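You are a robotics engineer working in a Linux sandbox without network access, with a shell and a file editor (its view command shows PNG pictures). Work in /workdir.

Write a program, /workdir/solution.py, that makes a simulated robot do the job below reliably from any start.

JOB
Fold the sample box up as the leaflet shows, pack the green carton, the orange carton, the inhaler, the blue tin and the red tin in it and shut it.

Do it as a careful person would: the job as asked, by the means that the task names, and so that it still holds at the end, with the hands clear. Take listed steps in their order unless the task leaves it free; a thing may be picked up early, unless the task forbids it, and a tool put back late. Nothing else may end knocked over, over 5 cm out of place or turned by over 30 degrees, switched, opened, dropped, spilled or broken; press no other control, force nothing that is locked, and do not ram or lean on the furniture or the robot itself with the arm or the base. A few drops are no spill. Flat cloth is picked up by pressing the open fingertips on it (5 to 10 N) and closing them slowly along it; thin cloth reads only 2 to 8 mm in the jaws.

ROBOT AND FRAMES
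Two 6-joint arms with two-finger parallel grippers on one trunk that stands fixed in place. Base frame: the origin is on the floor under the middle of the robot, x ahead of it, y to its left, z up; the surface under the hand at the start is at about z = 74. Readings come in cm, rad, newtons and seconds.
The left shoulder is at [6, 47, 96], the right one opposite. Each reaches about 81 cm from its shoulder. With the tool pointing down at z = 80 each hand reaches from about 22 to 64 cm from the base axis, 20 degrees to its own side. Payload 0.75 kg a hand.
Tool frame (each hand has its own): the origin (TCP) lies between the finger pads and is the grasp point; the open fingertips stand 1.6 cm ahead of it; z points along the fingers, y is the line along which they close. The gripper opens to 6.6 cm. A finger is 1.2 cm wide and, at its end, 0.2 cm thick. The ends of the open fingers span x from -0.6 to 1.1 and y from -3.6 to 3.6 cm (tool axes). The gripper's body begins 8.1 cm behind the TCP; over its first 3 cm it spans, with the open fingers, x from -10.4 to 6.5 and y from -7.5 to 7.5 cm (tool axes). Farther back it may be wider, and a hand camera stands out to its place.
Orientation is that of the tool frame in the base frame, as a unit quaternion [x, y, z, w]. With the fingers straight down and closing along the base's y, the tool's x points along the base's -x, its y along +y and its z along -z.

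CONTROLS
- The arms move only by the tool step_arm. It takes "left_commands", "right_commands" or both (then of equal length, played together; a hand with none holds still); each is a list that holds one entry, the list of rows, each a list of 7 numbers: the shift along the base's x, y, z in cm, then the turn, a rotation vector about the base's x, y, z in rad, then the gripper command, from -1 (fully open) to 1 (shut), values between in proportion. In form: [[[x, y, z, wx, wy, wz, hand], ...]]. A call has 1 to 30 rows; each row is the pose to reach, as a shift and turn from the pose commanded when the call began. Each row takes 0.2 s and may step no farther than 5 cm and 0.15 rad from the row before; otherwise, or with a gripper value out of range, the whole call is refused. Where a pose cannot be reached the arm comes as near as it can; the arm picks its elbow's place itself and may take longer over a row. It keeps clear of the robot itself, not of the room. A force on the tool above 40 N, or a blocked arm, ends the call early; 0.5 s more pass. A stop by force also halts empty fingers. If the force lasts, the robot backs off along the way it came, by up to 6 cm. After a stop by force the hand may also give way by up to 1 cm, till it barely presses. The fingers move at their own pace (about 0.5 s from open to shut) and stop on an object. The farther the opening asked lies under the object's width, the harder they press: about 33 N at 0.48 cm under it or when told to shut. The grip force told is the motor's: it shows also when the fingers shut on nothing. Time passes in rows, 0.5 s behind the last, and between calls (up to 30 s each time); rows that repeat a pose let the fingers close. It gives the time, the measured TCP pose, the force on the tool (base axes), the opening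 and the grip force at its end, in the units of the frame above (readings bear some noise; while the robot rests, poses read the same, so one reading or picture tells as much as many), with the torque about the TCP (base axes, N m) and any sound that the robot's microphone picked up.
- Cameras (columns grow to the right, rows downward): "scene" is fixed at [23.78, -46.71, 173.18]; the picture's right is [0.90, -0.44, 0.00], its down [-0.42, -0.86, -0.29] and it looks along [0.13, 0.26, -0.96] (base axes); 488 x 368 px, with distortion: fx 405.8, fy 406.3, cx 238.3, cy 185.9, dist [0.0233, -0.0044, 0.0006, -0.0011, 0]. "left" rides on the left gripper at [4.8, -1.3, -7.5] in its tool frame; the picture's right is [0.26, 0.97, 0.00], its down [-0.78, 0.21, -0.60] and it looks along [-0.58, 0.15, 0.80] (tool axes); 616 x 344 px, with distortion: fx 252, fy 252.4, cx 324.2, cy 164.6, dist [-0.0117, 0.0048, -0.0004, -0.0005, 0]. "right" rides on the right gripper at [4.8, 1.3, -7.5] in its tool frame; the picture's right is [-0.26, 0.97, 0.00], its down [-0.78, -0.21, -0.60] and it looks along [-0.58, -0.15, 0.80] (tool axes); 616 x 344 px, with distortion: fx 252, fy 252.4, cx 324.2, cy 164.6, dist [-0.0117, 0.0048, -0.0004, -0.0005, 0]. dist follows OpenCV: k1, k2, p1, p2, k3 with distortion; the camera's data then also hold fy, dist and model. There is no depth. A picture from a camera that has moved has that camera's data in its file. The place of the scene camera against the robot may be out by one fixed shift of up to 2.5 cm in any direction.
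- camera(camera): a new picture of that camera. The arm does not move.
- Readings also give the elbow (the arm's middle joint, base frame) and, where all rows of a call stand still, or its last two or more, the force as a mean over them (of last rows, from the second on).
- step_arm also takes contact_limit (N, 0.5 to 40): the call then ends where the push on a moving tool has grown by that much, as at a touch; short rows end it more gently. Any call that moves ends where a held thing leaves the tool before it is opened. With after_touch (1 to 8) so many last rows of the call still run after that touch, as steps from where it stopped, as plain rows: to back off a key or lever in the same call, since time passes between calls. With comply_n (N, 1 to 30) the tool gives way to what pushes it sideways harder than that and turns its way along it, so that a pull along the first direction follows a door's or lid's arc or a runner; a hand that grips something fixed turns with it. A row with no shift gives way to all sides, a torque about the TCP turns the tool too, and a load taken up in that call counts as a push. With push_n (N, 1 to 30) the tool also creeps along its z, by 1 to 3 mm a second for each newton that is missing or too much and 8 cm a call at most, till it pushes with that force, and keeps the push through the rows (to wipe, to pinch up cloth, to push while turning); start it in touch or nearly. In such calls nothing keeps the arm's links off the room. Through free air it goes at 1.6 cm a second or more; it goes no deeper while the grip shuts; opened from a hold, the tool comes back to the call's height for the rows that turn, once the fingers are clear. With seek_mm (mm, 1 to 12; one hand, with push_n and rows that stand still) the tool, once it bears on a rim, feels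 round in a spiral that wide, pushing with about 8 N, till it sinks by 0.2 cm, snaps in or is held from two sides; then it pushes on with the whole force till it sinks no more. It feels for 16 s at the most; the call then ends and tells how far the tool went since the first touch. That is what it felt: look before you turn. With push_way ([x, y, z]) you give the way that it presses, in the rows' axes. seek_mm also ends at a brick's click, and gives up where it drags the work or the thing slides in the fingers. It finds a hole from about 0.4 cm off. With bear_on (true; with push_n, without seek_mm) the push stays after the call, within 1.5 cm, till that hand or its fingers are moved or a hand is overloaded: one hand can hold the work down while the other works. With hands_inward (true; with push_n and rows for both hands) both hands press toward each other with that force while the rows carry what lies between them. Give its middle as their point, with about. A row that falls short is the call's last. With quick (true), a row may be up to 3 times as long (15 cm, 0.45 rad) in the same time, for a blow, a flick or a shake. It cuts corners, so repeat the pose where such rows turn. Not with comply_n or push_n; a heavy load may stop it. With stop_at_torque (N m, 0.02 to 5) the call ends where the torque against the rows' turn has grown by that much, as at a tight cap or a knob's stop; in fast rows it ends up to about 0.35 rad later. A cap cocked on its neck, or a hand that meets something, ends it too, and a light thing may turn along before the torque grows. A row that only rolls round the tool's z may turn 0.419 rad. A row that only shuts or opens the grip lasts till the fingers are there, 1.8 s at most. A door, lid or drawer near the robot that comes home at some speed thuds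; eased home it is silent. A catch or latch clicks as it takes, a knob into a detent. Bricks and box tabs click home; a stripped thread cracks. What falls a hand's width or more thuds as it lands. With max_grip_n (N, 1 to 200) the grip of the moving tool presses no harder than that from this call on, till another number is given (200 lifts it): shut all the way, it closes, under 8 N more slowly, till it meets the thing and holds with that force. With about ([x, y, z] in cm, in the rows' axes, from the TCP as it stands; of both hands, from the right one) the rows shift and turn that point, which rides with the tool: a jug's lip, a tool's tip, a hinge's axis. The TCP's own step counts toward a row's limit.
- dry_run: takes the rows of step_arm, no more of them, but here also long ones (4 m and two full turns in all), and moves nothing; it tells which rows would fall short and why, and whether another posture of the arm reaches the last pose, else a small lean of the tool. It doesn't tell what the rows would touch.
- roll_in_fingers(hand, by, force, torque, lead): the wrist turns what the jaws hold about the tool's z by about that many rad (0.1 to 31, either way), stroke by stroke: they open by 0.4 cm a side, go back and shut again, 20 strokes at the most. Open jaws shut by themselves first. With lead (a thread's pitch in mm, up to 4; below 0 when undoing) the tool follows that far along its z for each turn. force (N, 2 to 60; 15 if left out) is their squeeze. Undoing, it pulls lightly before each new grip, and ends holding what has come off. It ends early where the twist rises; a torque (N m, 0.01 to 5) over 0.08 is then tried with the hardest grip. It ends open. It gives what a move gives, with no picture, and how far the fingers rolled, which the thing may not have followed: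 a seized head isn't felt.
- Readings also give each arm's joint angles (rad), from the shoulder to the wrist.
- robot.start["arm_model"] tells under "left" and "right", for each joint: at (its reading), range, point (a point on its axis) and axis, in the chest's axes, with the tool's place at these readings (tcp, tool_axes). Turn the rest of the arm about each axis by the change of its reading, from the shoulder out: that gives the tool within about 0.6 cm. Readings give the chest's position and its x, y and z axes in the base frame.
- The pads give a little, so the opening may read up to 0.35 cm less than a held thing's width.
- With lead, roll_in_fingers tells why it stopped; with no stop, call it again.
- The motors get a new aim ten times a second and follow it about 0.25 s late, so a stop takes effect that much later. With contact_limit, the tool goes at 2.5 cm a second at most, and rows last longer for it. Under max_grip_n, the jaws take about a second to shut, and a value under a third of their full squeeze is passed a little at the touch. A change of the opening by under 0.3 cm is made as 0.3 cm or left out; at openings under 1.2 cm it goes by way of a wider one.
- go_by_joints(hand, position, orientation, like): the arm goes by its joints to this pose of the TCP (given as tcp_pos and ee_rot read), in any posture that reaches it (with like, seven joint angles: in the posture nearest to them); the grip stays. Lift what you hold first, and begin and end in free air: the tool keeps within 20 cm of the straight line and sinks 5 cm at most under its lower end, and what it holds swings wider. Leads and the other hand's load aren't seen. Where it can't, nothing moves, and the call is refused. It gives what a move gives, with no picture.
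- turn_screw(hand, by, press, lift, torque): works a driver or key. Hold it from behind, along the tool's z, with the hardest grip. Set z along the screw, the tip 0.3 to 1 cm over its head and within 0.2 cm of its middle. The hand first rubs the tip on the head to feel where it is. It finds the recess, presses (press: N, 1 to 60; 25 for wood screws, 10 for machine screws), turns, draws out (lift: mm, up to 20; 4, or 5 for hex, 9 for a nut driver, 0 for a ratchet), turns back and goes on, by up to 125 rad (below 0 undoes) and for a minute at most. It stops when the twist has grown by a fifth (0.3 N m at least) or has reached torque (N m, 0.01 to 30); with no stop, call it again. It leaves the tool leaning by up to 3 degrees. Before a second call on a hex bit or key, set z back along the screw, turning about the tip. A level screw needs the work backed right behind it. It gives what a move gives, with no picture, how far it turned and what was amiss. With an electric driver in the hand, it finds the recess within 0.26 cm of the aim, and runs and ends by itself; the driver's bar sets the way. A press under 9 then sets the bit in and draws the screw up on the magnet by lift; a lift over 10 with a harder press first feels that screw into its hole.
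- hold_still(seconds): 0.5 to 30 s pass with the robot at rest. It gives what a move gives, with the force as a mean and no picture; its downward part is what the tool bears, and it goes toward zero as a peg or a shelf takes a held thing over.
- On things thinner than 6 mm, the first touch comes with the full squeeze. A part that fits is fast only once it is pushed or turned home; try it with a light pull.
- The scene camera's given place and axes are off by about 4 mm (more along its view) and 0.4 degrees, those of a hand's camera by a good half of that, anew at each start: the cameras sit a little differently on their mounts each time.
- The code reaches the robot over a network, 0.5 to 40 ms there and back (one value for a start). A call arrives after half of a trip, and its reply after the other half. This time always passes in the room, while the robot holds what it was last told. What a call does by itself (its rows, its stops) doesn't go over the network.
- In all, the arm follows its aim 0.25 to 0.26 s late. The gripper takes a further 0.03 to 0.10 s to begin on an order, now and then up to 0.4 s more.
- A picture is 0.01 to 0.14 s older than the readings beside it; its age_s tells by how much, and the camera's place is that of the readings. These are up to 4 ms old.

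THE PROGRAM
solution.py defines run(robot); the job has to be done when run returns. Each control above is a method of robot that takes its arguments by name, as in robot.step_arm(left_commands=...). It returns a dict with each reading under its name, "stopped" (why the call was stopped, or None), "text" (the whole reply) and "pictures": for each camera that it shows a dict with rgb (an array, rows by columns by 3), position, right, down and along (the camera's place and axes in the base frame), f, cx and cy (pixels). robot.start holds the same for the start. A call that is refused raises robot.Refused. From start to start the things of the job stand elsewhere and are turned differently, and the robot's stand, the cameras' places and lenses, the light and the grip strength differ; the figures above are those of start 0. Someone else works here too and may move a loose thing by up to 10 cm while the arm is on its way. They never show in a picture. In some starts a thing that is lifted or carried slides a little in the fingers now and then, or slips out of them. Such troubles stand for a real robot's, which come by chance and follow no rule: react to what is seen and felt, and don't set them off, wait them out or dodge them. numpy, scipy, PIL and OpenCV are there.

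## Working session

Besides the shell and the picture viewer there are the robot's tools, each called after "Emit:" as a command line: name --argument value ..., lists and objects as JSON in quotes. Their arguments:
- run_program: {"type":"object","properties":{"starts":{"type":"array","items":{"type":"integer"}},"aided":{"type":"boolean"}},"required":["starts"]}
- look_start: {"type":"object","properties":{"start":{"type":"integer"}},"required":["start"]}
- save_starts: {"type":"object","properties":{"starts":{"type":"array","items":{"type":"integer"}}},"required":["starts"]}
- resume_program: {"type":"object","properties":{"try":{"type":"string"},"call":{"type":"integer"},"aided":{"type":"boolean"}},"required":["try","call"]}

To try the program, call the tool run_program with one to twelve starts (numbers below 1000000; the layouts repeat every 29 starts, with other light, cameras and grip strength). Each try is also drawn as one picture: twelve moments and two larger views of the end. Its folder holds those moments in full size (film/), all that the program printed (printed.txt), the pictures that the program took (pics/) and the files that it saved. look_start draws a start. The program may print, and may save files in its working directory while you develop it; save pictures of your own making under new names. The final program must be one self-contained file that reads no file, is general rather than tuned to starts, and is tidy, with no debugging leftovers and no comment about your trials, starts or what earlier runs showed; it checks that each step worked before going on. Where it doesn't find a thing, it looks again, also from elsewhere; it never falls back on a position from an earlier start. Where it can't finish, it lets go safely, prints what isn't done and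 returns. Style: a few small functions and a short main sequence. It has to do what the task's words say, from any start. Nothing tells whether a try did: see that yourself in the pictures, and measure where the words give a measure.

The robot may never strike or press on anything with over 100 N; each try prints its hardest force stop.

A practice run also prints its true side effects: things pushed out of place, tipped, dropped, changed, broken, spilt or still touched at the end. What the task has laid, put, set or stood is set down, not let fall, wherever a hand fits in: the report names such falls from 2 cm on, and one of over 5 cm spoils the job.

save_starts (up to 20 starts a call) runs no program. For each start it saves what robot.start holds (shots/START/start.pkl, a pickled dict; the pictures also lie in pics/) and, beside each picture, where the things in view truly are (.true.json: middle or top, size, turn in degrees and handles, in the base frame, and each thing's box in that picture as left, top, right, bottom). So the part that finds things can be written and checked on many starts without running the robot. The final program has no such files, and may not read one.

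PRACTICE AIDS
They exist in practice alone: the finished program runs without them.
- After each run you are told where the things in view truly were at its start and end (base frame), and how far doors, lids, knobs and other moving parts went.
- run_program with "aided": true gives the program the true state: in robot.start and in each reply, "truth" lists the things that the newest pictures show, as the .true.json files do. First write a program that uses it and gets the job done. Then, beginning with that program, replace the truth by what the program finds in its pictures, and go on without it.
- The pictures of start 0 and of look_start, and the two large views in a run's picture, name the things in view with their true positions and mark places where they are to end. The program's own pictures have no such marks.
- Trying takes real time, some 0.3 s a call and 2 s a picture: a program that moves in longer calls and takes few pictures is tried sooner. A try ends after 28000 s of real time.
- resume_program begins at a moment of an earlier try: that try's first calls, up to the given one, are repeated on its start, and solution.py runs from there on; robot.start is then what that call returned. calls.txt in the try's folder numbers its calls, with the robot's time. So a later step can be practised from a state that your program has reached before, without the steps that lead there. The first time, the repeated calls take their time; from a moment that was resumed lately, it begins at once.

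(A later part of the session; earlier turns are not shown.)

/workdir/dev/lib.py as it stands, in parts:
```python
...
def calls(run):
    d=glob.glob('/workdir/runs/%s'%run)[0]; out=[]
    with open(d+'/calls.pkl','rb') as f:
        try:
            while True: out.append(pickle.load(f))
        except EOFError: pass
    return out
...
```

```bash
cd /workdir; cat src/p1.py src/p2.py; cat dev/harness.py dev/build.py dev/ed.py; ls dev runs | head -150; df -h . | tail -1
```

```text
"""Folds the sample box from its flat blank, packs the five samples and shuts it.

Lengths are in cm. The box frame has u across the box, v toward its front wall and z up from the table.
"""
import re
from contextlib import suppress
from itertools import product

import cv2
import numpy as np
from numpy.linalg import inv, norm
from scipy.spatial.transform import Rotation

X, Y, Z = np.eye(3)
DEG = np.pi / 180
TABLE = 74.0


class Failed(Exception):
    pass


def need(ok, what='a move was stopped'):
    if not ok:
        raise Failed(what)


# ---------------------------------------------------------------- geometry

def rot(v):
    return cv2.Rodrigues(np.asarray(v, float))[0]


def rotvec(R):
    return Rotation.from_matrix(R).as_rotvec()


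def pose(R=np.eye(3), p=(0, 0, 0)):
    T = np.eye(4)
    T[:3, :3], T[:3, 3] = R, p
    return T


def twist(d):
    return pose(rot(d[:3]), d[3:])


def shift(*p):
    return pose(p=p)


def turn(axis, angle, point):
    """The motion that turns about a line."""
    R, point = rot(np.asarray(axis) * angle), np.asarray(point, float)
    return pose(R, point - R @ point)


def lying(x, y, yaw, z=TABLE):
    """Level frames, one or many."""
    x, y, yaw = np.broadcast_arrays(x, y, yaw * DEG)
    c, s, o = np.cos(yaw), np.sin(yaw), np.zeros(x.shape)
    return np.stack([c, -s, o, x, s, c, o, y, o, o, o + 1, o + z, o, o, o, o + 1], -1).reshape(*x.shape, 4, 4)


def heading(T):
    return np.arctan2(T[..., 1, 0], T[..., 0, 0]) / DEG


def at(T, p):
    return np.asarray(p, float) @ np.swapaxes(T[..., :3, :3], -1, -2) + (T[..., None, :3, 3] if T.ndim > 2 else T[:3, 3])


def unit(v):
    return np.asarray(v, float) / norm(v)


def polar(degrees, r=1):
    return r * np.array([np.cos(degrees * DEG), np.sin(degrees * DEG)])


def between(A, B, f):
    return pose(rot(rotvec(B[:3, :3] @ A[:3, :3].T) * f) @ A[:3, :3], A[:3, 3] + (B[:3, 3] - A[:3, 3]) * f)


def fractions(count):
    count = max(1, int(np.ceil(count)))
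    return np.arange(1, count + 1) / count


def lattice(*axes):
    return [a.ravel() for a in np.meshgrid(*axes, indexing='ij')]


def batched(function, items):
    return np.concatenate([function(items[k:k + 300]) for k in range(0, len(items), 300)])


# ---------------------------------------------------------------- arm kinematics (sign: right 1, left -1)

SIGN = {'right': 1, 'left': -1}
LIMITS = np.array([[-3.05, -1.81, 0.035, -3.05, -1.83, -3.05], [3.05, 1.22, 3.1, 3.05, 2.19, 3.05]])
LINKS = ((0, 0, 0), (6, 0, 30), (0, 0, 30), (0, 0, 0), (0, 0, 0), (0, 0, 19.97))
MOUNT = {'right': twist([-0.448, -0.582, 1.759, 4.8, 1.3, -7.5]), 'left': twist([-0.544, -0.418, 1.264, 4.8, -1.3, -7.5])}


def chain(sign, q):
    """The frames behind each joint; the last is the tool's."""
    T, frames = shift(6, -47 * sign, 96), []
    for axis, angle, link in zip((Z * sign, Y, Y, Z * sign, Y, Z * sign), q, LINKS):
        R = rot(axis * angle)
        T = T @ pose(R, R @ link)
        frames.append(T)
    return frames


def fk(sign, q):
    return chain(sign, q)[-1]


def wrist(sign, T):
    """The wrist's place, from the shoulder."""
    return T[..., :3, 3] - LINKS[5][2] * T[..., :3, 2] - (6, -47 * sign, 96)


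def ik(sign, T):
    """Joint angles for one pose or many, elbow up. Beyond its reach the arm is taken as stretched."""
    x, y, z = np.moveaxis(wrist(sign, T), -1, 0)
    upper, bend = np.hypot(6, 30), np.arctan2(6, 30)
    elbow = np.arccos(np.clip((x * x + y * y + z * z - upper ** 2 - 900) / (60 * upper), -1, 1))
    lift = np.arctan2(np.hypot(x, y), z) - np.arctan2(30 * np.sin(elbow), upper + 30 * np.cos(elbow))
    waist = np.arctan2(y, x)
    c, s, C, S = np.cos(waist), np.sin(waist), np.cos(lift + elbow), np.sin(lift + elbow)
    M = np.stack([c * C, s * C, -S, -s, c, 0 * c, c * S, s * S, C], -1).reshape(*c.shape, 3, 3) @ T[..., :3, :3]
    roll, spin = np.arctan2(M[..., 1, 2], M[..., 0, 2]), np.arctan2(M[..., 2, 1], -M[..., 2, 0])
    return np.stack([waist * sign, lift - bend, elbow + bend, roll * sign, np.arccos(np.clip(M[..., 2, 2], -1, 1)), spin * sign], -1)


# ---------------------------------------------------------------- the box: u across, v toward the front wall, z up

CARD = 0.3


def _panels():
    """name: (parent, point on the crease, crease axis, outline of the flat blank)"""
    def both(*pts):
        return list(pts) + [(-u, v) for u, v in pts[::-1]]
    P = {'base': (None, (0, 0), X, both((9.15, -7.16), (9.15, 7.16))),
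         'front': ('base', (0, 7.16), X, both((9.3, 7.16), (9.3, 12.06))),
         'top': ('front', (0, 12.06), X, both((8.86, 12.06), (8.86, 12.74))),
         'inner': ('top', (0, 12.74), X, both((8.86, 12.74), (8.57, 17.43))),
         'back': ('base', (0, -7.16), -X, both((9.15, -12.04), (9.15, -7.16))),
         'lid': ('back', (0, -12.04), -X, both((8.68, -25.36), (8.68, -12.04))),
         'flap': ('lid', (0, -25.36), -X, both((7.0, -29.35), (8.17, -25.36)))}
    for s, n in ((1, 'far '), (-1, 'near ')):
        def one(*pts):
            return [(s * u, v) for u, v in pts][::s]
        P[n + 'side'] = ('base', (s * 9.15, 0), -s * Y, one((9.15, -6.83), (14.02, -6.83), (14.02, 6.83), (9.15, 6.83)))
        P[n + 'front ear'] = (n + 'side', (0, 6.83), X,
                              one((9.45, 6.83), (13.83, 6.83), (13.83, 10.8), (12.83, 12.79), (9.45, 12.79)))
        P[n + 'back ear'] = (n + 'side', (0, -6.83), -X,
                             one((9.45, -12.49), (12.83, -12.49), (13.83, -10.5), (13.83, -6.83), (9.45, -6.83)))
        P[n + 'wing'] = ('lid', (s * 8.68, 0), -s * Y, one((8.68, -24.65), (12.74, -23.07), (12.74, -17.2), (11.69, -15.15),
                                                          (10.42, -13.51), (9.6, -13.0), (8.68, -12.75)))
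        P[n + 'tab'] = ('inner', (0, 17.43), X, one((3.35, 17.41), (6.75, 17.41), (6.65, 17.73), (3.45, 17.73)))
    return P


PANELS = _panels()
NAMES = list(PANELS)
OUTLINE, STEP, LINE = range(3)


def panel_frames(angles):
    """For each panel, the motion from the flat blank (its mid-plane at z = 0) into the box frame."""
    F = []
    for (parent, point, axis, _), angle in zip(PANELS.values(), angles):
        F.append(F[NAMES.index(parent)] @ turn(axis, angle, (*point, 0)) if parent else shift(0, 0, CARD / 2))
    return np.array(F)


class Edges:
    """Points along the card's edges, creases and slots, and the faces that hide them."""

    def __init__(self):
        self.faces, self.slabs, rows = [], [], []
        self.moved_by = np.zeros((len(NAMES), len(NAMES)))
        for k, (name, (parent, point, axis, outline)) in enumerate(PANELS.items()):
            if parent:
                self.moved_by[k] = self.moved_by[NAMES.index(parent)]
                self.moved_by[k, k] = 1
            A = np.c_[np.array(outline), np.zeros(len(outline))]
            D = np.roll(A, -1, 0) - A
            N = np.cross(D / norm(D, axis=1)[:, None], Z)
            self.faces.append((np.r_[N, [Z, -Z]], np.r_[(N * A).sum(1), CARD / 2, CARD / 2]))
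            self.slabs.append(np.r_[A + Z * CARD / 2, A - Z * CARD / 2])
            for a, d, n in zip(A, D, N):
                crease = parent not in (None, 'front', 'top', 'inner') and abs(n @ axis) + abs((a - (*point, 0)) @ n) < 0.01
                count = max(1, int(norm(d) / 0.6))
                rows += [[k, *(a + d * (i + 0.5) / count + Z * up * CARD / 2), *unit(d), *n, up, crease and up > 0]
                         for i in range(count) for up in (1, -1)]
        rows += [[0, s * u, 6.45, 0.05, *X, *Y, 1, 2] for s in (1, -1) for u in np.linspace(3.8, 6.3, 5)]
        rows = np.array(rows)
        self.panel, self.point, self.along, self.out = rows[:, 0].astype(int), rows[:, 1:4], rows[:, 4:7], rows[:, 7:10]
        self.up, self.crease, self.slot = rows[:, 10], rows[:, 11] == 1, rows[:, 11] == 2

    def cast(self, F, eye, rays):
        depth = np.full(len(rays), np.inf)
        for T, (N, offset) in zip(F, self.faces):
            N = N @ T[:3, :3].T
            slope = rays @ N.T + 1e-12
            t = (offset - N @ (eye - T[:3, 3])) / slope
            enter, leave = np.where(slope < 0, t, 0).max(1), np.where(slope > 0, t, np.inf).min(1)
            depth = np.where(enter < leave, np.minimum(depth, enter), depth)
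        return depth

    def visible(self, pic, C, angles):
        """The edges that a camera at C (box frame) sees: pixels, normals, kinds, widths and Jacobians."""
        F = panel_frames(angles)
        R = F[self.panel, :3, :3]
        P, along, out = (np.einsum('nij,nj->ni', R, v) for v in (self.point, self.along, self.out))
        P += F[self.panel, :3, 3]
        eye, face = C[:3, 3], R[:, :, 2] * self.up[:, None]
        view = P - eye
        a, b, dist = (face * view).sum(1), (out * view).sum(1), norm(view, axis=1)
        line = (self.crease & (np.abs(angles[self.panel]) < 0.15) | self.slot) & (a < 0)
        q = view @ C[:3, :3]
        px = pixels(pic, q)
        i = np.flatnonzero((line | (a * b < 0) & ~self.slot) & (q[:, 2] > 2) & inside(pic, px, 4))
        i = i[self.cast(F, eye, view[i] / dist[i, None]) > dist[i] - np.where(self.slot[i], 0.35, 0.05)]
        side = np.cross(along[i], view[i])
        slant = norm(side, axis=1)
        side *= (np.sign(((out + face)[i] * side).sum(1)) / slant)[:, None]
        tangent, across, outward = (pixels(pic, q[i] + 0.05 * v @ C[:3, :3]) - px[i] for v in (along[i], out[i], side))
        n = tangent[:, ::-1] * (-1, 1)
        n *= (np.sign((n * outward).sum(1)) / norm(n, axis=1))[:, None]
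        behind = np.array([self.cast(F, eye, view[i] / dist[i, None] + side * off)
                           for off in (1 / pic['f'], 3 / pic['f'] + 0.4 / dist[i, None])])
        step = (behind > dist[i] + 0.8).all(0) & np.isfinite(behind[0])
        kind = np.select([line[i], np.isinf(behind).all(0), step], [LINE, OUTLINE, STEP], -1)
        width = np.where(kind == LINE, np.maximum(1, np.abs((across * n).sum(1)) * 2.9), 1)
        keep = (kind >= 0) & (slant > 0.25 * dist[i])
        i, n = i[keep], n[keep]
        g = pic['f'] / q[i, 2:] * np.c_[n, -(n * q[i, :2]).sum(1) / q[i, 2]]
        axes = np.array([T[:3, :3] @ p[2] for T, p in zip(F, PANELS.values())])
        points = np.array([at(T, (*p[1], 0)) for T, p in zip(F, PANELS.values())])
        by_angle = np.einsum('nkj,nj->nk', np.cross(axes, P[i, None] - points), g @ C[:3, :3].T) * self.moved_by[self.panel[i]]
        return px[i], n, kind[keep], width[keep], np.c_[np.cross(g, q[i]), -g], by_angle, self.panel[i]


EDGES = Edges()




# ================================================================ DEV HARNESS
import pickle, time, sys, os, traceback, copy, resource
np.set_printoptions(precision=2, suppress=True, linewidth=170)
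TRUE = {'front': 'front wall', 'top': 'wall top', 'inner': 'inner wall', 'back': 'back wall', 'lid': 'lid', 'flap': 'lid flap'}
for _a, _b in (('far', 'left'), ('near', 'right')):
    TRUE.update({_a + ' side': _b + ' side', _a + ' front ear': _b + ' front ear', _a + ' back ear': _b + ' back ear', _a + ' wing': _b + ' lid wing'})
SHORT = {n: ''.join(w[0] for w in n.split()).upper() if ' ' in n else n for n in TRUE}
LOG = None


def log(*a):
    print(*a, file=LOG, flush=True)


def xyw(T):
    return '(%.1f %.1f %.1f)' % (T[0, 3], T[1, 3], heading(T))


class Proxy:
    def __init__(s, robot):
        s._r, s.start, s.Refused, s.t, s.truth, s.pics = robot, robot.start, robot.Refused, robot.start.get('t', 0), {}, []
        s.calls, s.fresh = open('calls.pkl', 'wb'), {}
        s.note(robot.start)

    def note(s, r):
        s.t = r.get('t', s.t)
        for t in r.get('truth') or []:
            s.truth[t['name'].replace('sample box ', '')] = t
            s.fresh[t['name'].replace('sample box ', '')] = s.t

    def __getattr__(s, name):
        f = getattr(s._r, name)

        def call(**kw):
            r = f(**kw)
            s.note(r)
            if name == 'camera':
                p = dict(r['pictures'][kw['camera']])
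                p['png'] = cv2.imencode('.png', p.pop('rgb'))[1]
                s.pics.append((kw['camera'], p))
            else:
                pickle.dump((s.t, name, kw, {k: v for k, v in r.items() if k not in ('pictures', 'truth', 'arm_model')}, brief(s), sys._getframe(2).f_code.co_name), s.calls)
                s.calls.flush()
                ex = [l[:150] for l in r['text'].split('\n') if 'reach' in l or l.startswith('heard')]
                if r.get('stopped') or ex:
                    log('   ! %.1f' % s.t, re.sub(r'stopped in |; the commanded.*|\(the readings.*| on the tool passed its limit', '', r.get('stopped') or '')[:110], *[e.replace('hand out of reach, approached as far as the arm can', 'reach') for e in ex], '<', ' '.join(sys._getframe(k).f_code.co_name for k in (2, 3, 4)))
            return r
        return call


def tbox(robot):
    b = robot.truth.get('sample box')
    if b:
        yaw = (b['yaw'] - 180) * DEG
        ax = [robot.truth[n] for n in ('front wall', 'back wall', 'left side', 'right side') if robot.fresh.get(n) == robot.fresh['sample box']]
        if ax:
            yaw += (np.arctan2(ax[0]['axis'][1], ax[0]['axis'][0]) - yaw + np.pi / 4) % (np.pi / 2) - np.pi / 4
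        return lying(*b['centre'][:2], yaw / DEG)


def brief(robot):
    B = tbox(robot)
    if B is None:
        return ''
    return xyw(B) + ' tilt %s ' % robot.truth['sample box']['tilt'] + ' '.join('%s=%.0f' % (SHORT[n], robot.truth[m]['now']) for n, m in TRUE.items() if m in robot.truth and abs(robot.truth[m]['now']) > 0.5)


def compare(job):
    robot, B = job.robot, tbox(job.robot)
    s = xyw(job.box())
    if B is None:
        return s + ' ' + ' '.join('%s=%.0f' % (SHORT[n], job.angle(n)) for n in TRUE if abs(job.angle(n)) > 1)
    s += ' off ' + xyw(inv(B) @ job.box())
    for n, m in TRUE.items():
        if m in robot.truth and (abs(robot.truth[m]['now']) > 1 or abs(job.angle(n)) > 1):
            d = job.angle(n) - robot.truth[m]['now']
            s += ' %s=%.0f' % (SHORT[n], robot.truth[m]['now']) + ('(%+.0f)' % d + '*' * int(abs(d) > 8) if abs(d) > 2.5 else '')
    return s


def state(job):
    d = {k: v for k, v in job.__dict__.items() if k not in ('robot', 'belief', 'room', 'right', 'left', 'angle', 'box', 'views')}
    arms = {a.side: {k: ({q: w for q, w in v.items() if q not in ('pictures', 'truth', 'text', 'arm_model')} if k == 'reading' else v)
                     for k, v in a.__dict__.items() if k not in ('robot', 'belief')} for a in (job.right, job.left)}
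    return copy.deepcopy(dict(job=d, arms=arms, belief=job.belief.__dict__, room=job.room.__dict__, t=job.robot.t, step=CURRENT[0], truth=job.robot.truth, fresh=job.robot.fresh))


def restore(job, d):
    job.__dict__.update(d['job']); job.belief.__dict__.update(d['belief']); job.room.__dict__.update(d['room'])
    job.right.__dict__.update(d['arms']['right']); job.left.__dict__.update(d['arms']['left'])


def record(job, kind, before, args):
    with open('looks.pkl', 'ab') as f:
        pickle.dump(dict(kind=kind, before=before, after=state(job), args=args, pics=job.robot.pics), f)
    job.robot.pics = []


CURRENT = [0]
_look = Job.look


def _logged_look(job, *a, **k):
    before, t0 = state(job), time.process_time()
    if CURRENT[0]:
        job.robot.pics = []
    out = _look(job, *a, **k)
    log('look %.1f' % job.robot.t, compare(job), '| %.2f' % getattr(job.belief, 'share', 0) + ' again' * (len(job.robot.pics) > 3 and CURRENT[0] > 0))
    if CONFIG.get('rescue') and CURRENT[0]:
        robot, B = job.robot, tbox(job.robot)
        E = inv(B) @ job.box()
        if norm(E[:2, 3]) > 1.6 or abs(heading(E)) > 4:
            log('  RESCUE box'); job.belief.place(B, 0.3)
        for n, m in TRUE.items():
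            if m in robot.truth and robot.fresh[m] > robot.t - 12 and abs(job.angle(n) - robot.truth[m]['now']) > 9:
                log('  RESCUE', n); job.belief.expect(n, robot.truth[m]['now'], 2)
    if CURRENT[0]:
        record(job, 'look', before, (a, k))
    return out


_locate = locate


def locate(job, sample):
    before = state(job)
    T = _locate(job, sample)
    t = job.robot.truth.get(sample.name)
    if CURRENT[0]:
        log('  locate %.1f' % job.robot.t, sample.name, xyw(T), 'in box', xyw(inv(job.box()) @ T), *(['off', xyw(inv(lying(*t['centre'][:2], t['yaw'])) @ T), 'z', t['centre'][2], 'tilt', t['tilt']] if t else []))
        record(job, 'locate', before, sample.name)
    return T


_take = take


def take(arm, sample, T):
    log('> take', sample.name, JOB[0].debug)
    try:
        _take(arm, sample, T)
    finally:
        log('  opening', arm.opening(), 'dz %.2f' % (arm.pose()[2, 3] - T[2, 3]))


JOB = []


Job.look = _logged_look


def _trace(name, show):
    f = globals().get(name)

    def g(*a, **k):
        log('>', name, show(*a))
        try:
            return f(*a, **k)
        except Failed as e:
            log('  FAILED in', name, e)
            raise
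    if f:
        globals()[name] = g


_trace('stroke', lambda arm, C, side, length, angle, most: 'side %d len %.1f from %.0f' % (side, length, angle))
_trace('bend_over', lambda arm, C, side, length, angle, most: 'side %d len %.1f from %.0f' % (side, length, angle))
_trace('carry', lambda job, grip, via, goal: xyw(goal))
for _n in ('fold_ear', 'straighten', 'spread_ear'):
    _trace(_n, lambda job, name, *a: name)
for _n in ('roll_over', 'squeeze_home', 'lower_lid', 'tuck_flap', 'bear_on'):
    _trace(_n, lambda *a: '')


def run(robot):
    global LOG
    LOG = open('log.txt', 'w')
    robot = Proxy(robot)
    job, first = Job(robot), 0
    JOB.append(job)
    if CONFIG.get('resume'):
        best = None
        import glob
        for folder in [g for pat in str(CONFIG['resume']).split(',') for g in glob.glob('/workdir/runs/%s*/looks.pkl' % pat)]:
            with open(folder, 'rb') as f:
                try:
                    while True:
                        d = pickle.load(f)['after']
                        d['miss'] = abs(d['t'] - robot.t) + sum(norm(np.array(d['arms'][a]['reading'][a + '_joint angles']) - robot.start[a + '_joint angles']) for a in SIGN) * 20
                        d['folder'] = folder
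                        if best is None or d['miss'] <= best['miss']:
                            best = d
                except (EOFError, pickle.UnpicklingError):
                    pass
        restore(job, best)
        robot.truth = {**best['truth'], **robot.truth}; robot.fresh = {**best['fresh'], **robot.fresh}
        first = CONFIG.get('first', max(1, best['step']))
        log('resumed', best['folder'].split('/')[-2], round(best['miss'], 2), best['t'], robot.t, first)
        CURRENT[0] = first
        record(job, 'resume', state(job), None)
    try:
        if 'patch' in CONFIG:
            exec(CONFIG['patch'], globals(), dict(job=job))
        for k, (name, step) in enumerate(STEPS):
            if first <= k <= CONFIG.get('last', 99):
                CURRENT[0] = k
                log('==', name, '%.0f' % robot.t)
                before = state(job)
                step(job)
                if k == 0:
                    record(job, 'survey', before, None)
                    log('leaflet', xyw(job.room.leaflet), 'board', xyw(job.room.board), compare(job), 'edge', job.room.edge, 'calib', job.belief.x[:6] / DEG, job.belief.x[12:18] / DEG)
        log('DONE %.0f' % robot.t)
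    except (Failed, robot.Refused) as error:
        log('STOPPED', error, '%.0f' % robot.t, traceback.format_exc().split('\n')[-4].strip()[:100])
        job.release()
    except Exception:
        log('CRASH', traceback.format_exc())
    log('cpu %.0f mem %.0f' % (time.process_time(), resource.getrusage(0).ru_maxrss / 1024))
"""build.py final | build.py key=value ..."""
import glob,sys
src=''.join(open(f).read() for f in sorted(glob.glob('/workdir/src/p[0-9].py')))
if sys.argv[1:]!=['final']:
    cfg={}
    for a in sys.argv[1:]:
        k,v=a.split('=',1); cfg[k]=int(v) if v.isdigit() and k!='resume' else open(v[1:]).read() if v.startswith('@') else v
    src+=open('/workdir/dev/harness.py').read()+'\n\nCONFIG = %r\n'%cfg
compile(src,'solution.py','exec'); open('/workdir/solution.py','w').write(src); print(len(src.split('\n')),'lines')
def sub(f,a,b,n=1):
    f='/workdir/'+f; s=open(f).read(); assert a in s,(f,a[:60]); assert n==0 or s.count(a)==n,(f,a[:60],s.count(a)); open(f,'w').write(s.replace(a,b))
def cut(f,a,z,b):
    """replace from the start of a up to (not including) z"""
    f='/workdir/'+f; s=open(f).read(); i=s.index(a); j=s.index(z,i+1) if z else len(s); open(f,'w').write(s[:i]+b+s[j:])
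dev:
D.pkl
D2.pkl
__pycache__
arm0.py
at.py
build.py
c1.py
c2.py
c3.py
c4.py
c5.py
c6.py
c7.py
c8.py
c9.py
calls.py
cl.py
core.py
devkit.py
e1.py
ed.py
fold.py
fs.py
harness.py
kin.py
lay.pkl
lay.py
lg.py
lib.py
mock.py
mock2.py
mv.py
obs.py
rb.py
rect.py
rl.py
sq.py
src_081
st.py
st2.py
st3.py
t1.py
t10.py
t11.py
t12.py
t13.py
t14.py
t2.py
t3.py
t4.py
t5.py
t6.py
t7.py
t8.py
t9.py
tips.py
top.py
track.py
u1.py
v1.py
v2.py
v3.py
v4.py
vs.py

runs:
003_start4
004_start30
005_start30
006_start29
007_start10
007_start3
007_start32
008_start3
009_start10
010_start10
011_start10
012_start10
013_start10
014_start10
015_start10
016_start10
017_start10
018_start34
018_start5
019_start5
020_start5
021_start5
022_start5
023_start5
024_start5
025_start5
026_start5
027_start5
028_start5
029_start5
030_start5
031_start5
032_start5
033_start5
034_start5
035_start5
036_start10
036_start3
036_start4
036_start5
037_start5
038_start5
039_start5
040_start5
041_start5
042_start5
043_start5
044_start5
045_start5
046_start5
047_start5
048_start5
049_start5
050_start5
051_start5
052_start5
053_start5
054_start5
055_start5
056_start5
057_start5
058_start5
059_start5
060_start5
061_start5
062_start5
063_start5
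064_start5
065_start5
066_start5
067_start5
068_start5
069_start5
070_start5
071_start5
072_start5
073_start5
074_start5
075_start5
076_start5
077_start5
078_start0
078_start14
/dev/vda        252G  4.8G   77G   6% /
```

```bash
cd /workdir/dev; cat vs.py; python vs.py 082 top; cat cl.py
```

```text
"""vs.py RUN crease : strokes of a panel: state after closing, after tilting, at rest"""
from lib import *
import glob
name=sys.argv[2]; C=crease(name); keys=['top','inner'] if name=='top' else [SHORT[name]]
for d in sorted(glob.glob('/workdir/runs/%s_start*'%sys.argv[1])):
    run=d.split('/')[-1]; recs=records(run); cs=calls(run); out=[]
    cs=list(cs)
    for i,(t,nm,kw,r,br,who) in enumerate(cs):
        if kw.get('max_grip_n')!=11 or 'right_commands' not in kw: continue
        st=max([q for q in recs if q['after']['t']<=t],key=lambda q:q['after']['t'])['after']; b=belief_of(st)
        def info(k):
            t,nm,kw,r,br,who=cs[k]; m=re.match(r'\((\S+) (\S+) (\S+)\) tilt (\S+) (.*)',br)
            B=lying(*map(float,m.groups()[:3])); a=dict(x.split('=') for x in m[5].split())
            return B,a,r
        B0=[info(k)[0] for k in range(i-12,i) if cs[k][0]<=st['t']+0.1 or k==i-12][-1]; off=inv(B0)@b.box()
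        def show(k):
            B,a,r=info(k); T=inv(B@off@C)@fk(1,np.delete(r['right_joint angles'],2)+b.x[:6]); w=r['right_gripper_width']
            P=sorted([at(T,TIP-Y*w/2),at(T,TIP+Y*w/2)],key=lambda p:p[0])
            return P,'x%.1f w%.2f g%2.0f %s%s'%(P[0][0],w,r['right_grip_force'],'/'.join(a.get(q,'0') for q in keys),'S'*bool(r['stopped']))
        P,_=show(i)
        if abs(P[0][0]+1.5)>2 or abs(P[0][1])>4 or P[1][0]<2: continue
        if name=='top' and int(info(i)[1].get('front',0))>8: continue
        out.append('%s t%.0f | %s | %s | %s | %s'%(run[4:],t,show(i-1)[1],show(i)[1],show(i+1)[1],show(i+3)[1].split()[-1]))
    print('\n'.join(out))
start1 t442 | x-1.1 w6.60 g 1 0/0 | x-0.8 w6.16 g10 1/0 | x-0.3 w5.15 g 0 14/1S | 14/1
start1 t458 | x-0.8 w6.58 g 0 14/1 | x-0.8 w6.03 g 3 14/1 | x0.2 w4.84 g 2 49/13S | 22/1
start1 t475 | x-1.2 w6.60 g 0 22/1 | x-1.2 w6.09 g 8 22/2 | x-0.9 w4.73 g 8 68/14 | 28/2
start1 t492 | x-1.5 w6.56 g 0 28/2 | x-1.3 w6.01 g 4 29/2 | x-0.5 w0.20 g33 128/8 | 64/4
start10 t415 | x-1.2 w6.59 g 1 1/1 | x-0.9 w6.17 g13 2/1 | x0.5 w4.94 g 0 15/2S | 11/2
start10 t433 | x-1.1 w6.44 g 1 11/2 | x-1.0 w6.10 g 8 13/3 | x0.1 w4.84 g 2 48/15S | 21/3
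start10 t450 | x-1.3 w6.59 g 0 21/3 | x-1.3 w6.08 g 7 21/4 | x-1.0 w4.68 g 8 67/17 | 25/3
start10 t468 | x-1.3 w6.47 g 1 26/3 | x-1.4 w5.82 g 1 28/4 | x-0.4 w0.31 g 5 122/12 | 60/6
start12 t410 | x-1.2 w6.59 g 1 0/0 | x-0.8 w6.11 g 9 2/1 | x0.1 w4.98 g 5 36/14S | 11/0
start12 t428 | x-1.0 w6.59 g 0 11/0 | x-1.0 w6.22 g10 13/0 | x0.1 w5.00 g 2 46/12S | 20/1
start12 t444 | x-1.2 w6.59 g 0 20/1 | x-1.2 w6.07 g 3 20/2 | x-0.0 w4.62 g 6 59/11 | 29/2
start12 t462 | x-1.6 w6.59 g 0 29/2 | x-1.6 w5.92 g 2 32/3 | x-0.5 w0.27 g10 123/9 | 61/3

start2 t387 | x-1.2 w6.59 g 1 0/0 | x-0.9 w6.11 g 6 2/1 | x-0.5 w4.96 g 0 5/3 | 5/3
start2 t409 | x-1.3 w6.59 g 0 5/3 | x-0.9 w6.14 g 7 6/4 | x0.1 w4.93 g 2 23/33S | 6/12
start2 t425 | x-0.9 w6.59 g 1 6/12 | x-1.0 w5.98 g 3 6/12 | x0.0 w4.67 g 3 23/43 | 7/18
start2 t442 | x-1.1 w6.59 g 1 7/18 | x-1.1 w5.92 g 1 8/18 | x0.2 w4.29 g 3 20/53 | 7/25
start2 t460 | x-1.4 w6.43 g 1 7/25 | x-1.4 w5.92 g 0 7/25 | x-0.2 w0.51 g 4 15/121 | 9/60
start4 t401 | x-1.3 w6.60 g 0 1/1 | x-0.9 w6.08 g 9 2/1 | x-0.1 w5.01 g 0 13/0S | 13/0
start4 t418 | x-1.1 w6.60 g 0 13/0 | x-1.1 w6.19 g10 14/1 | x0.1 w4.94 g 0 22/4S | 16/4
start4 t435 | x-1.1 w6.60 g 0 16/4 | x-1.1 w5.98 g 4 17/4 | x-0.0 w4.63 g 3 54/14S | 26/4
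start4 t451 | x-1.4 w6.50 g 0 26/4 | x-1.5 w5.97 g 0 26/4 | x-0.6 w1.24 g 1 108/14 | 54/5
start4 t469 | x-3.2 w6.60 g 0 54/5 | x-3.3 w5.87 g 0 54/5 | x-2.5 w0.92 g12 148/6 | 74/5
start6 t398 | x-1.4 w6.60 g 0 0/0 | x-0.9 w6.14 g10 2/1 | x-0.3 w5.04 g 0 13/0S | 13/0
start6 t414 | x-0.9 w6.43 g 0 13/0 | x-0.9 w6.02 g 8 13/0 | x0.0 w4.92 g 5 47/13S | 19/1
start6 t431 | x-1.0 w6.38 g 1 19/1 | x-1.0 w5.93 g 2 19/1 | x-0.1 w4.75 g 4 55/12 | 26/2
start6 t448 | x-1.4 w6.48 g 0 26/2 | x-1.4 w5.93 g 1 26/2 | x-0.8 w2.64 g 0 95/12 | 47/3
start6 t466 | x-2.6 w6.60 g 0 47/3 | x-2.7 w6.00 g 0 47/3 | x-1.4 w0.72 g 8 132/6 | 67/3
start7 t416 | x-1.2 w6.60 g 0 0/0 | x-0.6 w6.12 g 7 1/0 | x-0.0 w4.72 g 0 8/2 | 8/2
start7 t435 | x-1.2 w6.60 g 0 7/2 | x-0.7 w6.08 g 7 8/2 | x0.2 w4.84 g 5 40/20 | 16/4
start7 t453 | x-1.2 w6.60 g 0 16/4 | x-1.1 w6.19 g 6 16/6 | x0.3 w4.59 g 0 43/20S | 16/6
start7 t470 | x-1.2 w6.60 g 0 16/6 | x-1.2 w6.22 g 7 18/6 | x0.2 w4.53 g 0 44/22 | 21/7
start7 t487 | x-1.5 w6.60 g 0 21/7 | x-1.4 w6.18 g 6 21/8 | x0.0 w4.30 g 3 57/20S | 26/8
start7 t502 | x-1.6 w6.43 g 1 26/8 | x-1.7 w6.03 g 2 28/8 | x-0.5 w0.23 g22 123/14 | 61/9
start8 t400 | x-1.2 w6.60 g 0 0/1 | x-0.8 w6.09 g10 2/1 | x-0.1 w5.04 g 0 13/0S | 13/0
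start8 t416 | x-1.0 w6.45 g 1 13/0 | x-0.9 w6.15 g 8 13/0 | x-0.2 w5.07 g 3 48/13 | 22/0
start8 t434 | x-1.2 w6.60 g 2 22/0 | x-1.4 w6.09 g 7 22/1 | x-0.1 w4.59 g 1 57/14S | 27/3
start8 t451 | x-1.4 w6.48 g 0 27/3 | x-1.4 w6.03 g 0 27/3 | x-0.4 w0.60 g 0 115/12 | 57/4
start8 t469 | x-3.4 w6.60 g 0 57/4 | x-3.5 w5.85 g 0 57/4 | x-2.8 w0.99 g14 151/6 | 76/4
start9 t406 | x-1.2 w6.59 g 1 1/1 | x-0.9 w6.26 g11 2/1 | x-0.3 w5.15 g 0 15/0S | 15/0
start9 t422 | x-0.9 w6.59 g 0 15/0 | x-0.9 w6.05 g 6 15/1 | x-0.1 w4.93 g 4 51/13 | 24/1
start9 t440 | x-1.2 w6.41 g 1 24/1 | x-1.2 w6.01 g 2 24/1 | x-0.0 w4.50 g 8 61/11 | 30/2
start9 t458 | x-1.6 w6.59 g 0 30/2 | x-1.6 w6.01 g 0 31/2 | x-0.4 w0.29 g13 122/11 | 61/3
start9 t476 | x-3.4 w6.59 g 0 61/3 | x-3.5 w5.87 g 0 61/3 | x-2.0 w0.83 g 6 145/6 | 72/3
"""cl.py RUN t0 t1 [crease] : calls with the fingertips in the (true box) crease frame"""
from lib import *
run,t0,t1=sys.argv[1],float(sys.argv[2]),float(sys.argv[3])
C=crease(sys.argv[4]) if len(sys.argv)>4 else np.eye(4)
recs=records(run); st=min(recs,key=lambda r:abs(r['after']['t']-t0))['after']; b=belief_of(st)
tb=st['truth']['sample box']; old={}
for t,name,kw,r,br,who in calls(run):
    if not t0<=t<=t1: continue
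    side='left' if 'left_commands' in kw else 'right'
    m=re.match(r'\((\S+) (\S+) (\S+)\) tilt (\S+) (.*)',br)
    if m:
        B=lying(*map(float,m.groups()[:3])); new=dict(x.split('=') for x in m[5].split())
        if 'off' not in old: old['off']=inv(B)@b.box()
        ch=' '.join('%s=%s'%kv for kv in new.items() if old.get(kv[0])!=kv[1]); old.update(new); B=B@old['off']
    else: B,ch=b.box(),''
    T=inv(B@C)@fk(SIGN[side],np.delete(r[side+'_joint angles'],2)+b.x[Belief.JOINTS[side]]); w=r[side+'_gripper_width']
    f=lambda p:'(%.1f %.1f %.1f)'%tuple(p)
    o={k:v for k,v in kw.items() if 'commands' not in k and k!='push_way'}
    print('%.1f'%t,side[0],who[:8],'n%d'%len(kw[side+'_commands'][0]),' '.join('%s=%s'%(k[:4],v) for k,v in o.items()),f(at(T,TIP-Y*w/2)),f(at(T,TIP+Y*w/2)),'w%.2f g%.0f'%(w,r[side+'_grip_force']),'F(%.0f %.0f %.0f)'%tuple((B@C)[:3,:3].T@r[side+'_wrist_force']),m and '[%s %s %s t%s]'%m.groups()[:4],ch,'STOP' if r['stopped'] else '')
```

```bash
cd /workdir; python dev/lg.py 082_start2 | cut -c1-260 | sed -n 1,200p | tail -70
```

```text
##### 082_start2
== find the things 0
== fold the walls 62 s+ FS=14 @36,-32,-2 t90; s+ FS=30 t108; s+ FS=70 t128; B FS=84 FFE=-14 FBE=-14 t148; carry (44.0 -31.5 0.0)  @44,-31,-0 t162; s- NS=22 t181; s- NS=36 t198; s- NS=58 t216; s- NS=71 t234; B !247.1[r force at 51 N bend_over] NS=79 NFE=-11 NBE
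== lock the front wall 540 straighten fside front=39(-6) top=9(+65) inner=62(-61) FS=83 FFE=77(-10) t553; straighten nside top=9(+65) inner=62(-61) FFE=76(-9) NS=80 t564; carry (28.0 -13.5 0.0) front=46(-14) top=9(+67) inner=62(-60) FFE=80(-13) @29,-14,-0 t583
STOPPED the front wall is not locked 1343 File "solution.py", line 25, in need
```

```bash
cd /workdir/dev; cat mv.py rb.py lib.py; grep -h "right force" ../runs/082_start6/log.txt; python - <<'E'
from lib import *
for t,name,kw,r,br,who in calls('082_start6'):
    if r.get('stopped') and 'force' in r['stopped']: print(t,who,list(kw),r['stopped'],[k for k in r if 'tcp' in k])
E
grep -n "" ../runs/082_start2/log.txt | sed -n '/lock the front/,$p' | cut -c1-230 | head -60
```

```text
"""mv.py RUN : jumps of the true box pose while both hands are high, and samples that left their places"""
from lib import *
import glob
for d in sorted(glob.glob('/workdir/runs/%s_start*'%sys.argv[1])):
    run=d.split('/')[-1]; last=None; out=[]
    for t,nm,kw,r,br,who in calls(run):
        m=re.match(r'\((\S+) (\S+) (\S+)\)',br)
        if not m: continue
        p=np.array(list(map(float,m.groups()))); z=min(r['left_tcp_pos'][2],r['right_tcp_pos'][2])
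        if last is not None and norm(p[:2]-last[0][:2])>2 and who not in('carry','press'): out.append('t%.0f %s d%s z%.0f/%.0f'%(t,who,(p-last[0]).round(1),last[1],z))
        last=p,z
    recs=records(run); T0=recs[0]['before']['truth']; prev={}
    for rec in recs:
        for n,t in rec['after']['truth'].items():
            if n in [s.name for s in SAMPLES]+['sample board','leaflet']:
                p=np.array(t['centre'][:2]); q=prev.get(n,np.array(T0[n]['centre'][:2]) if n in T0 else p); prev[n]=p
                B=belief_of(rec['after']).box()
                if norm(p-q)>1 and norm(p-B[:2,3])>11: out.append('t%.0f %s moved %s'%(rec['after']['t'],n,(p-q).round(1)))
    print(run,'; '.join(out))
"""rb.py RUN.. : the calls that fell short for the robot's body, with the hull's nearest corners"""
from lib import *
import glob
for pat in sys.argv[1:]:
  for d in sorted(glob.glob('/workdir/runs/%s_start*'%pat)):
    run=d.split('/')[-1]
    try: cs=calls(run)
    except Exception: continue
    for t,nm,kw,r,br,who in cs:
        m=re.search(r"(left|right) hand out of reach.*?\((row.*?)\)",r.get('text',''))
        if m and 'body' in m[2]:
            s=m[1]; q=np.delete(r[s+'_joint angles'],2); T=fk(SIGN[s],q); P=at(T,HULL); F=chain(SIGN[s],q)
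            i=np.maximum(P[:,0]-19,P[:,2]-85).argmin()
            print(run,'%.0f'%t,who,s,'tcp',T[:3,3].round(1),'z',T[:3,2].round(2),'x',T[:3,0].round(2),'hull',HULL[i],P[i].round(1),'q',q.round(2),m[2][-38:])
import glob,os,sys,pickle,json,time
for _f in sorted(glob.glob('/workdir/src/p[0-9].py')): exec(compile(open(_f).read(),_f,'exec'),globals())
np.set_printoptions(precision=2,suppress=True,linewidth=170)
def things(n):
    T={}
    for f in glob.glob(f'/workdir/shots/{n}/pics/*.true.json'):
        for t in json.load(open(f))['things']: T[t['name']]=t
    return T
def grid(ims,n):
    ims=list(ims); h=max(i.shape[0] for i in ims); w=max(i.shape[1] for i in ims)
    ims=[cv2.copyMakeBorder(i,0,h-i.shape[0],0,w-i.shape[1],0) for i in ims]
    while len(ims)%n: ims.append(ims[0]*0)
    return np.vstack([np.hstack(ims[i:i+n]) for i in range(0,len(ims),n)])
def xyw(T): return '(%5.1f %5.1f %4.0f)'%(T[0,3],T[1,3],heading(T))
def records(run):
    d=glob.glob('/workdir/runs/%s'%run)[0]; out=[]
    with open(d+'/looks.pkl','rb') as f:
        try:
            while True: out.append(pickle.load(f))
        except EOFError: pass
    return out
def calls(run):
    d=glob.glob('/workdir/runs/%s'%run)[0]; out=[]
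    with open(d+'/calls.pkl','rb') as f:
        try:
            while True: out.append(pickle.load(f))
        except EOFError: pass
    return out
def belief_of(st):
    import copy; b=Belief(); b.__dict__.update(copy.deepcopy(st['belief'])); return b
def views_of(rec,b):
    return [View(n,dict(p,rgb=cv2.imdecode(p['png'],1)),b) for n,p in rec['pics']]
def bgr(v,label=''):
    im=np.ascontiguousarray(v.pic['rgb'][:,:,::-1]); cv2.putText(im,label,(4,16),0,0.55,(255,0,255),2); return im
def load_pic(f):
    j=json.load(open(f[:-4]+'.json')); j=j.get('camera',j) if isinstance(j.get('camera'),dict) else j
    j['rgb']=cv2.imread(f)[:,:,::-1].copy(); return j

TRUE = {'front': 'front wall', 'top': 'wall top', 'inner': 'inner wall', 'back': 'back wall', 'lid': 'lid', 'flap': 'lid flap'}
for _a, _b in (('far', 'left'), ('near', 'right')):
    TRUE.update({_a + ' side': _b + ' side', _a + ' front ear': _b + ' front ear', _a + ' back ear': _b + ' back ear', _a + ' wing': _b + ' lid wing'})
SHORT = {n: ''.join(w[0] for w in n.split()).upper() if ' ' in n else n for n in TRUE}
244.2 press ['right_commands', 'push_n', 'push_way'] stopped in row 3 (right hand): the force on the tool passed its limit at 41 N (the readings are from after the stop); the commanded pose is now the measured one ['left_tcp_pos', 'right_tcp_pos']
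632.0 follow ['left_commands'] stopped in row 2 (right hand): the force on the tool passed its limit at 40 N (the readings are from after the stop); the commanded pose is now the measured one ['left_tcp_pos', 'right_tcp_pos']
635.6 let_go ['left_commands'] stopped in row 4 (left hand): the force on the tool passed its limit at 40 N (the readings are from after the stop); the commanded pose is now the measured one ['left_tcp_pos', 'right_tcp_pos']
641.2 let_go ['right_commands'] stopped in row 3 (left hand): the force on the tool passed its limit at 40 N (the readings are from after the stop); the commanded pose is now the measured one ['left_tcp_pos', 'right_tcp_pos']
62:== lock the front wall 540
63:> straighten far side
64:look 553.1 (40.2 -39.1 5.7) off (0.7 0.0 0.0) front=39(-6) top=9(+65)* inner=62(-61)* FS=83 FFE=77(-10)* FBE=68 NS=71 NFE=71 NBE=65(-3) | 0.84
65:> straighten near side
66:look 563.8 (40.5 -39.1 5.6) off (0.8 0.0 -0.1) front=37(-5) top=9(+65)* inner=62(-61)* FS=82 FFE=76(-9)* FBE=68(-3) NS=80 NFE=73(-3) NBE=65 | 0.81
67:> carry (28.0 -13.5 0.0)
68:look 583.2 (28.6 -14.3 -0.4) off (0.8 0.2 0.1) front=46(-14)* top=9(+67)* inner=62(-60)* FS=83 FFE=80(-13)* FBE=68 NS=78(+3) NFE=75(-5) NBE=65 | 0.75
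69:look 591.0 (28.5 -14.4 -0.2) off (0.7 0.1 0.4) front=46(-17)* top=9(+67)* inner=62(-61)* FS=83 FFE=80(-12)* FBE=68 NS=78(+3) NFE=75(-4) NBE=65(-3) | 0.81
70:> bear_on 
71:> roll_over 
72:   ! 632.2 row 3 (left hand): the held thing left the tool < move follow roll_over
73:> squeeze_home 
74:   ! 715.5 row 4 (left hand): the force at 40 N  < move let_go release
75:look 734.8 (28.9 -13.9 -3.2) off (1.0 0.1 -0.9) front=52(-4) top=33(+49)* inner=74(+24)* FS=83(+6) FFE=82(+8) FBE=68 NS=79(+11)* NFE=79(+11)* NBE=64(-3) | 0.71 again
76:look 740.8 (28.7 -13.9 -2.5) off (0.8 0.2 -0.2) front=52(-5) top=33(+49)* inner=74(+23)* FS=83 FFE=82(+8)* FBE=68 NS=79(+10)* NFE=79(+11)* NBE=64(-4) | 0.70
77:> bear_on 
78:> roll_over 
79:   ! 776.4 row 3 (left hand): the held thing left the tool < move follow roll_over
80:> squeeze_home 
81:   ! 810.1 row 1 (left hand): the held thing left the tool < move follow squeeze_home
82:   ! 811.4 row 1 (left hand): the held thing left the tool < move follow squeeze_home
83:   ! 862.5 row 4 (left hand): the force at 40 N  < move let_go release
84:look 884.0 (28.8 -13.4 -6.1) off (0.9 0.2 -1.0) front=52(-3) top=34(+48)* inner=74(+23)* FS=83(+6) FFE=82(+8)* FBE=67 NS=85(+5) NFE=83(+7) NBE=64(-5) | 0.72 again
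85:look 889.9 (28.7 -13.4 -5.7) off (0.8 0.2 -0.5) front=52(-4) top=34(+48)* inner=74(+23)* FS=83(+3) FFE=82(+8)* FBE=67 NS=84(+5) NFE=83(+7) NBE=64(-5) | 0.72
86:> bear_on 
87:> roll_over 
88:> squeeze_home 
89:   ! 992.3 row 1 (left hand): the held thing left the tool < move follow squeeze_home
90:   ! 1021.0 row 4 (left hand): the force at 40 N  < move let_go release
91:look 1039.8 (29.3 -12.8 -9.4) off (1.1 0.2 -0.8) front=51(-3) top=34(+48)* inner=74(+23)* FS=83(+6) FFE=82(+8)* FBE=67 NS=83(+7) NFE=81(+9)* NBE=62(-4) | 0.69 again
92:look 1045.7 (29.2 -12.8 -9.0) off (0.8 0.2 -0.4) front=51(-4) top=34(+48)* inner=74(+23)* FS=83(+3) FFE=82(+8)* FBE=67 NS=82(+8) NFE=81(+9)* NBE=62(-5) | 0.70
93:> bear_on 
94:> roll_over 
95:   ! 1084.0 row 3 (left hand): the held thing left the tool < move follow roll_over
96:> squeeze_home 
97:   ! 1118.1 row 1 (left hand): the held thing left the tool < move follow squeeze_home
98:   ! 1146.6 row 1 (left hand): the held thing left the tool < move follow squeeze_home
99:   ! 1171.0 row 4 (left hand): the force at 40 N  < move let_go release
100:look 1190.2 (29.4 -12.3 -12.0) off (1.0 0.2 -1.0) front=52(-3) top=34(+48)* inner=74(+23)* FS=83(+6) FFE=82(+8)* FBE=67 NS=84(+6) NFE=82(+8) NBE=62(-6) | 0.71 again
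101:look 1196.2 (29.3 -12.3 -11.7) off (0.9 0.2 -0.7) front=52(-3) top=34(+48)* inner=74(+23)* FS=83(+3) FFE=82(+8)* FBE=67 NS=84(+7) NFE=82(+7) NBE=62(-6) | 0.72
102:> bear_on 
103:> roll_over 
104:   ! 1233.8 row 2 (left hand): the held thing left the tool < move follow roll_over
105:> squeeze_home 
106:   ! 1249.1 row 1 (left hand): the held thing left the tool < move follow squeeze_home
107:   ! 1325.6 row 2 (left hand): the force at 40 N  < move let_go release
108:look 1343.0 (29.3 -13.6 -9.4) off (0.7 0.2 -0.2) front=39(+3) top=20(-10)* inner=74(+11)* FS=80 FFE=74(+16)* FBE=66 NS=80(+11)* NFE=75(+15)* NBE=62(-7) | 0.80 again
109:STOPPED the front wall is not locked 1343 File "solution.py", line 25, in need
110:cpu 86 mem 234
```

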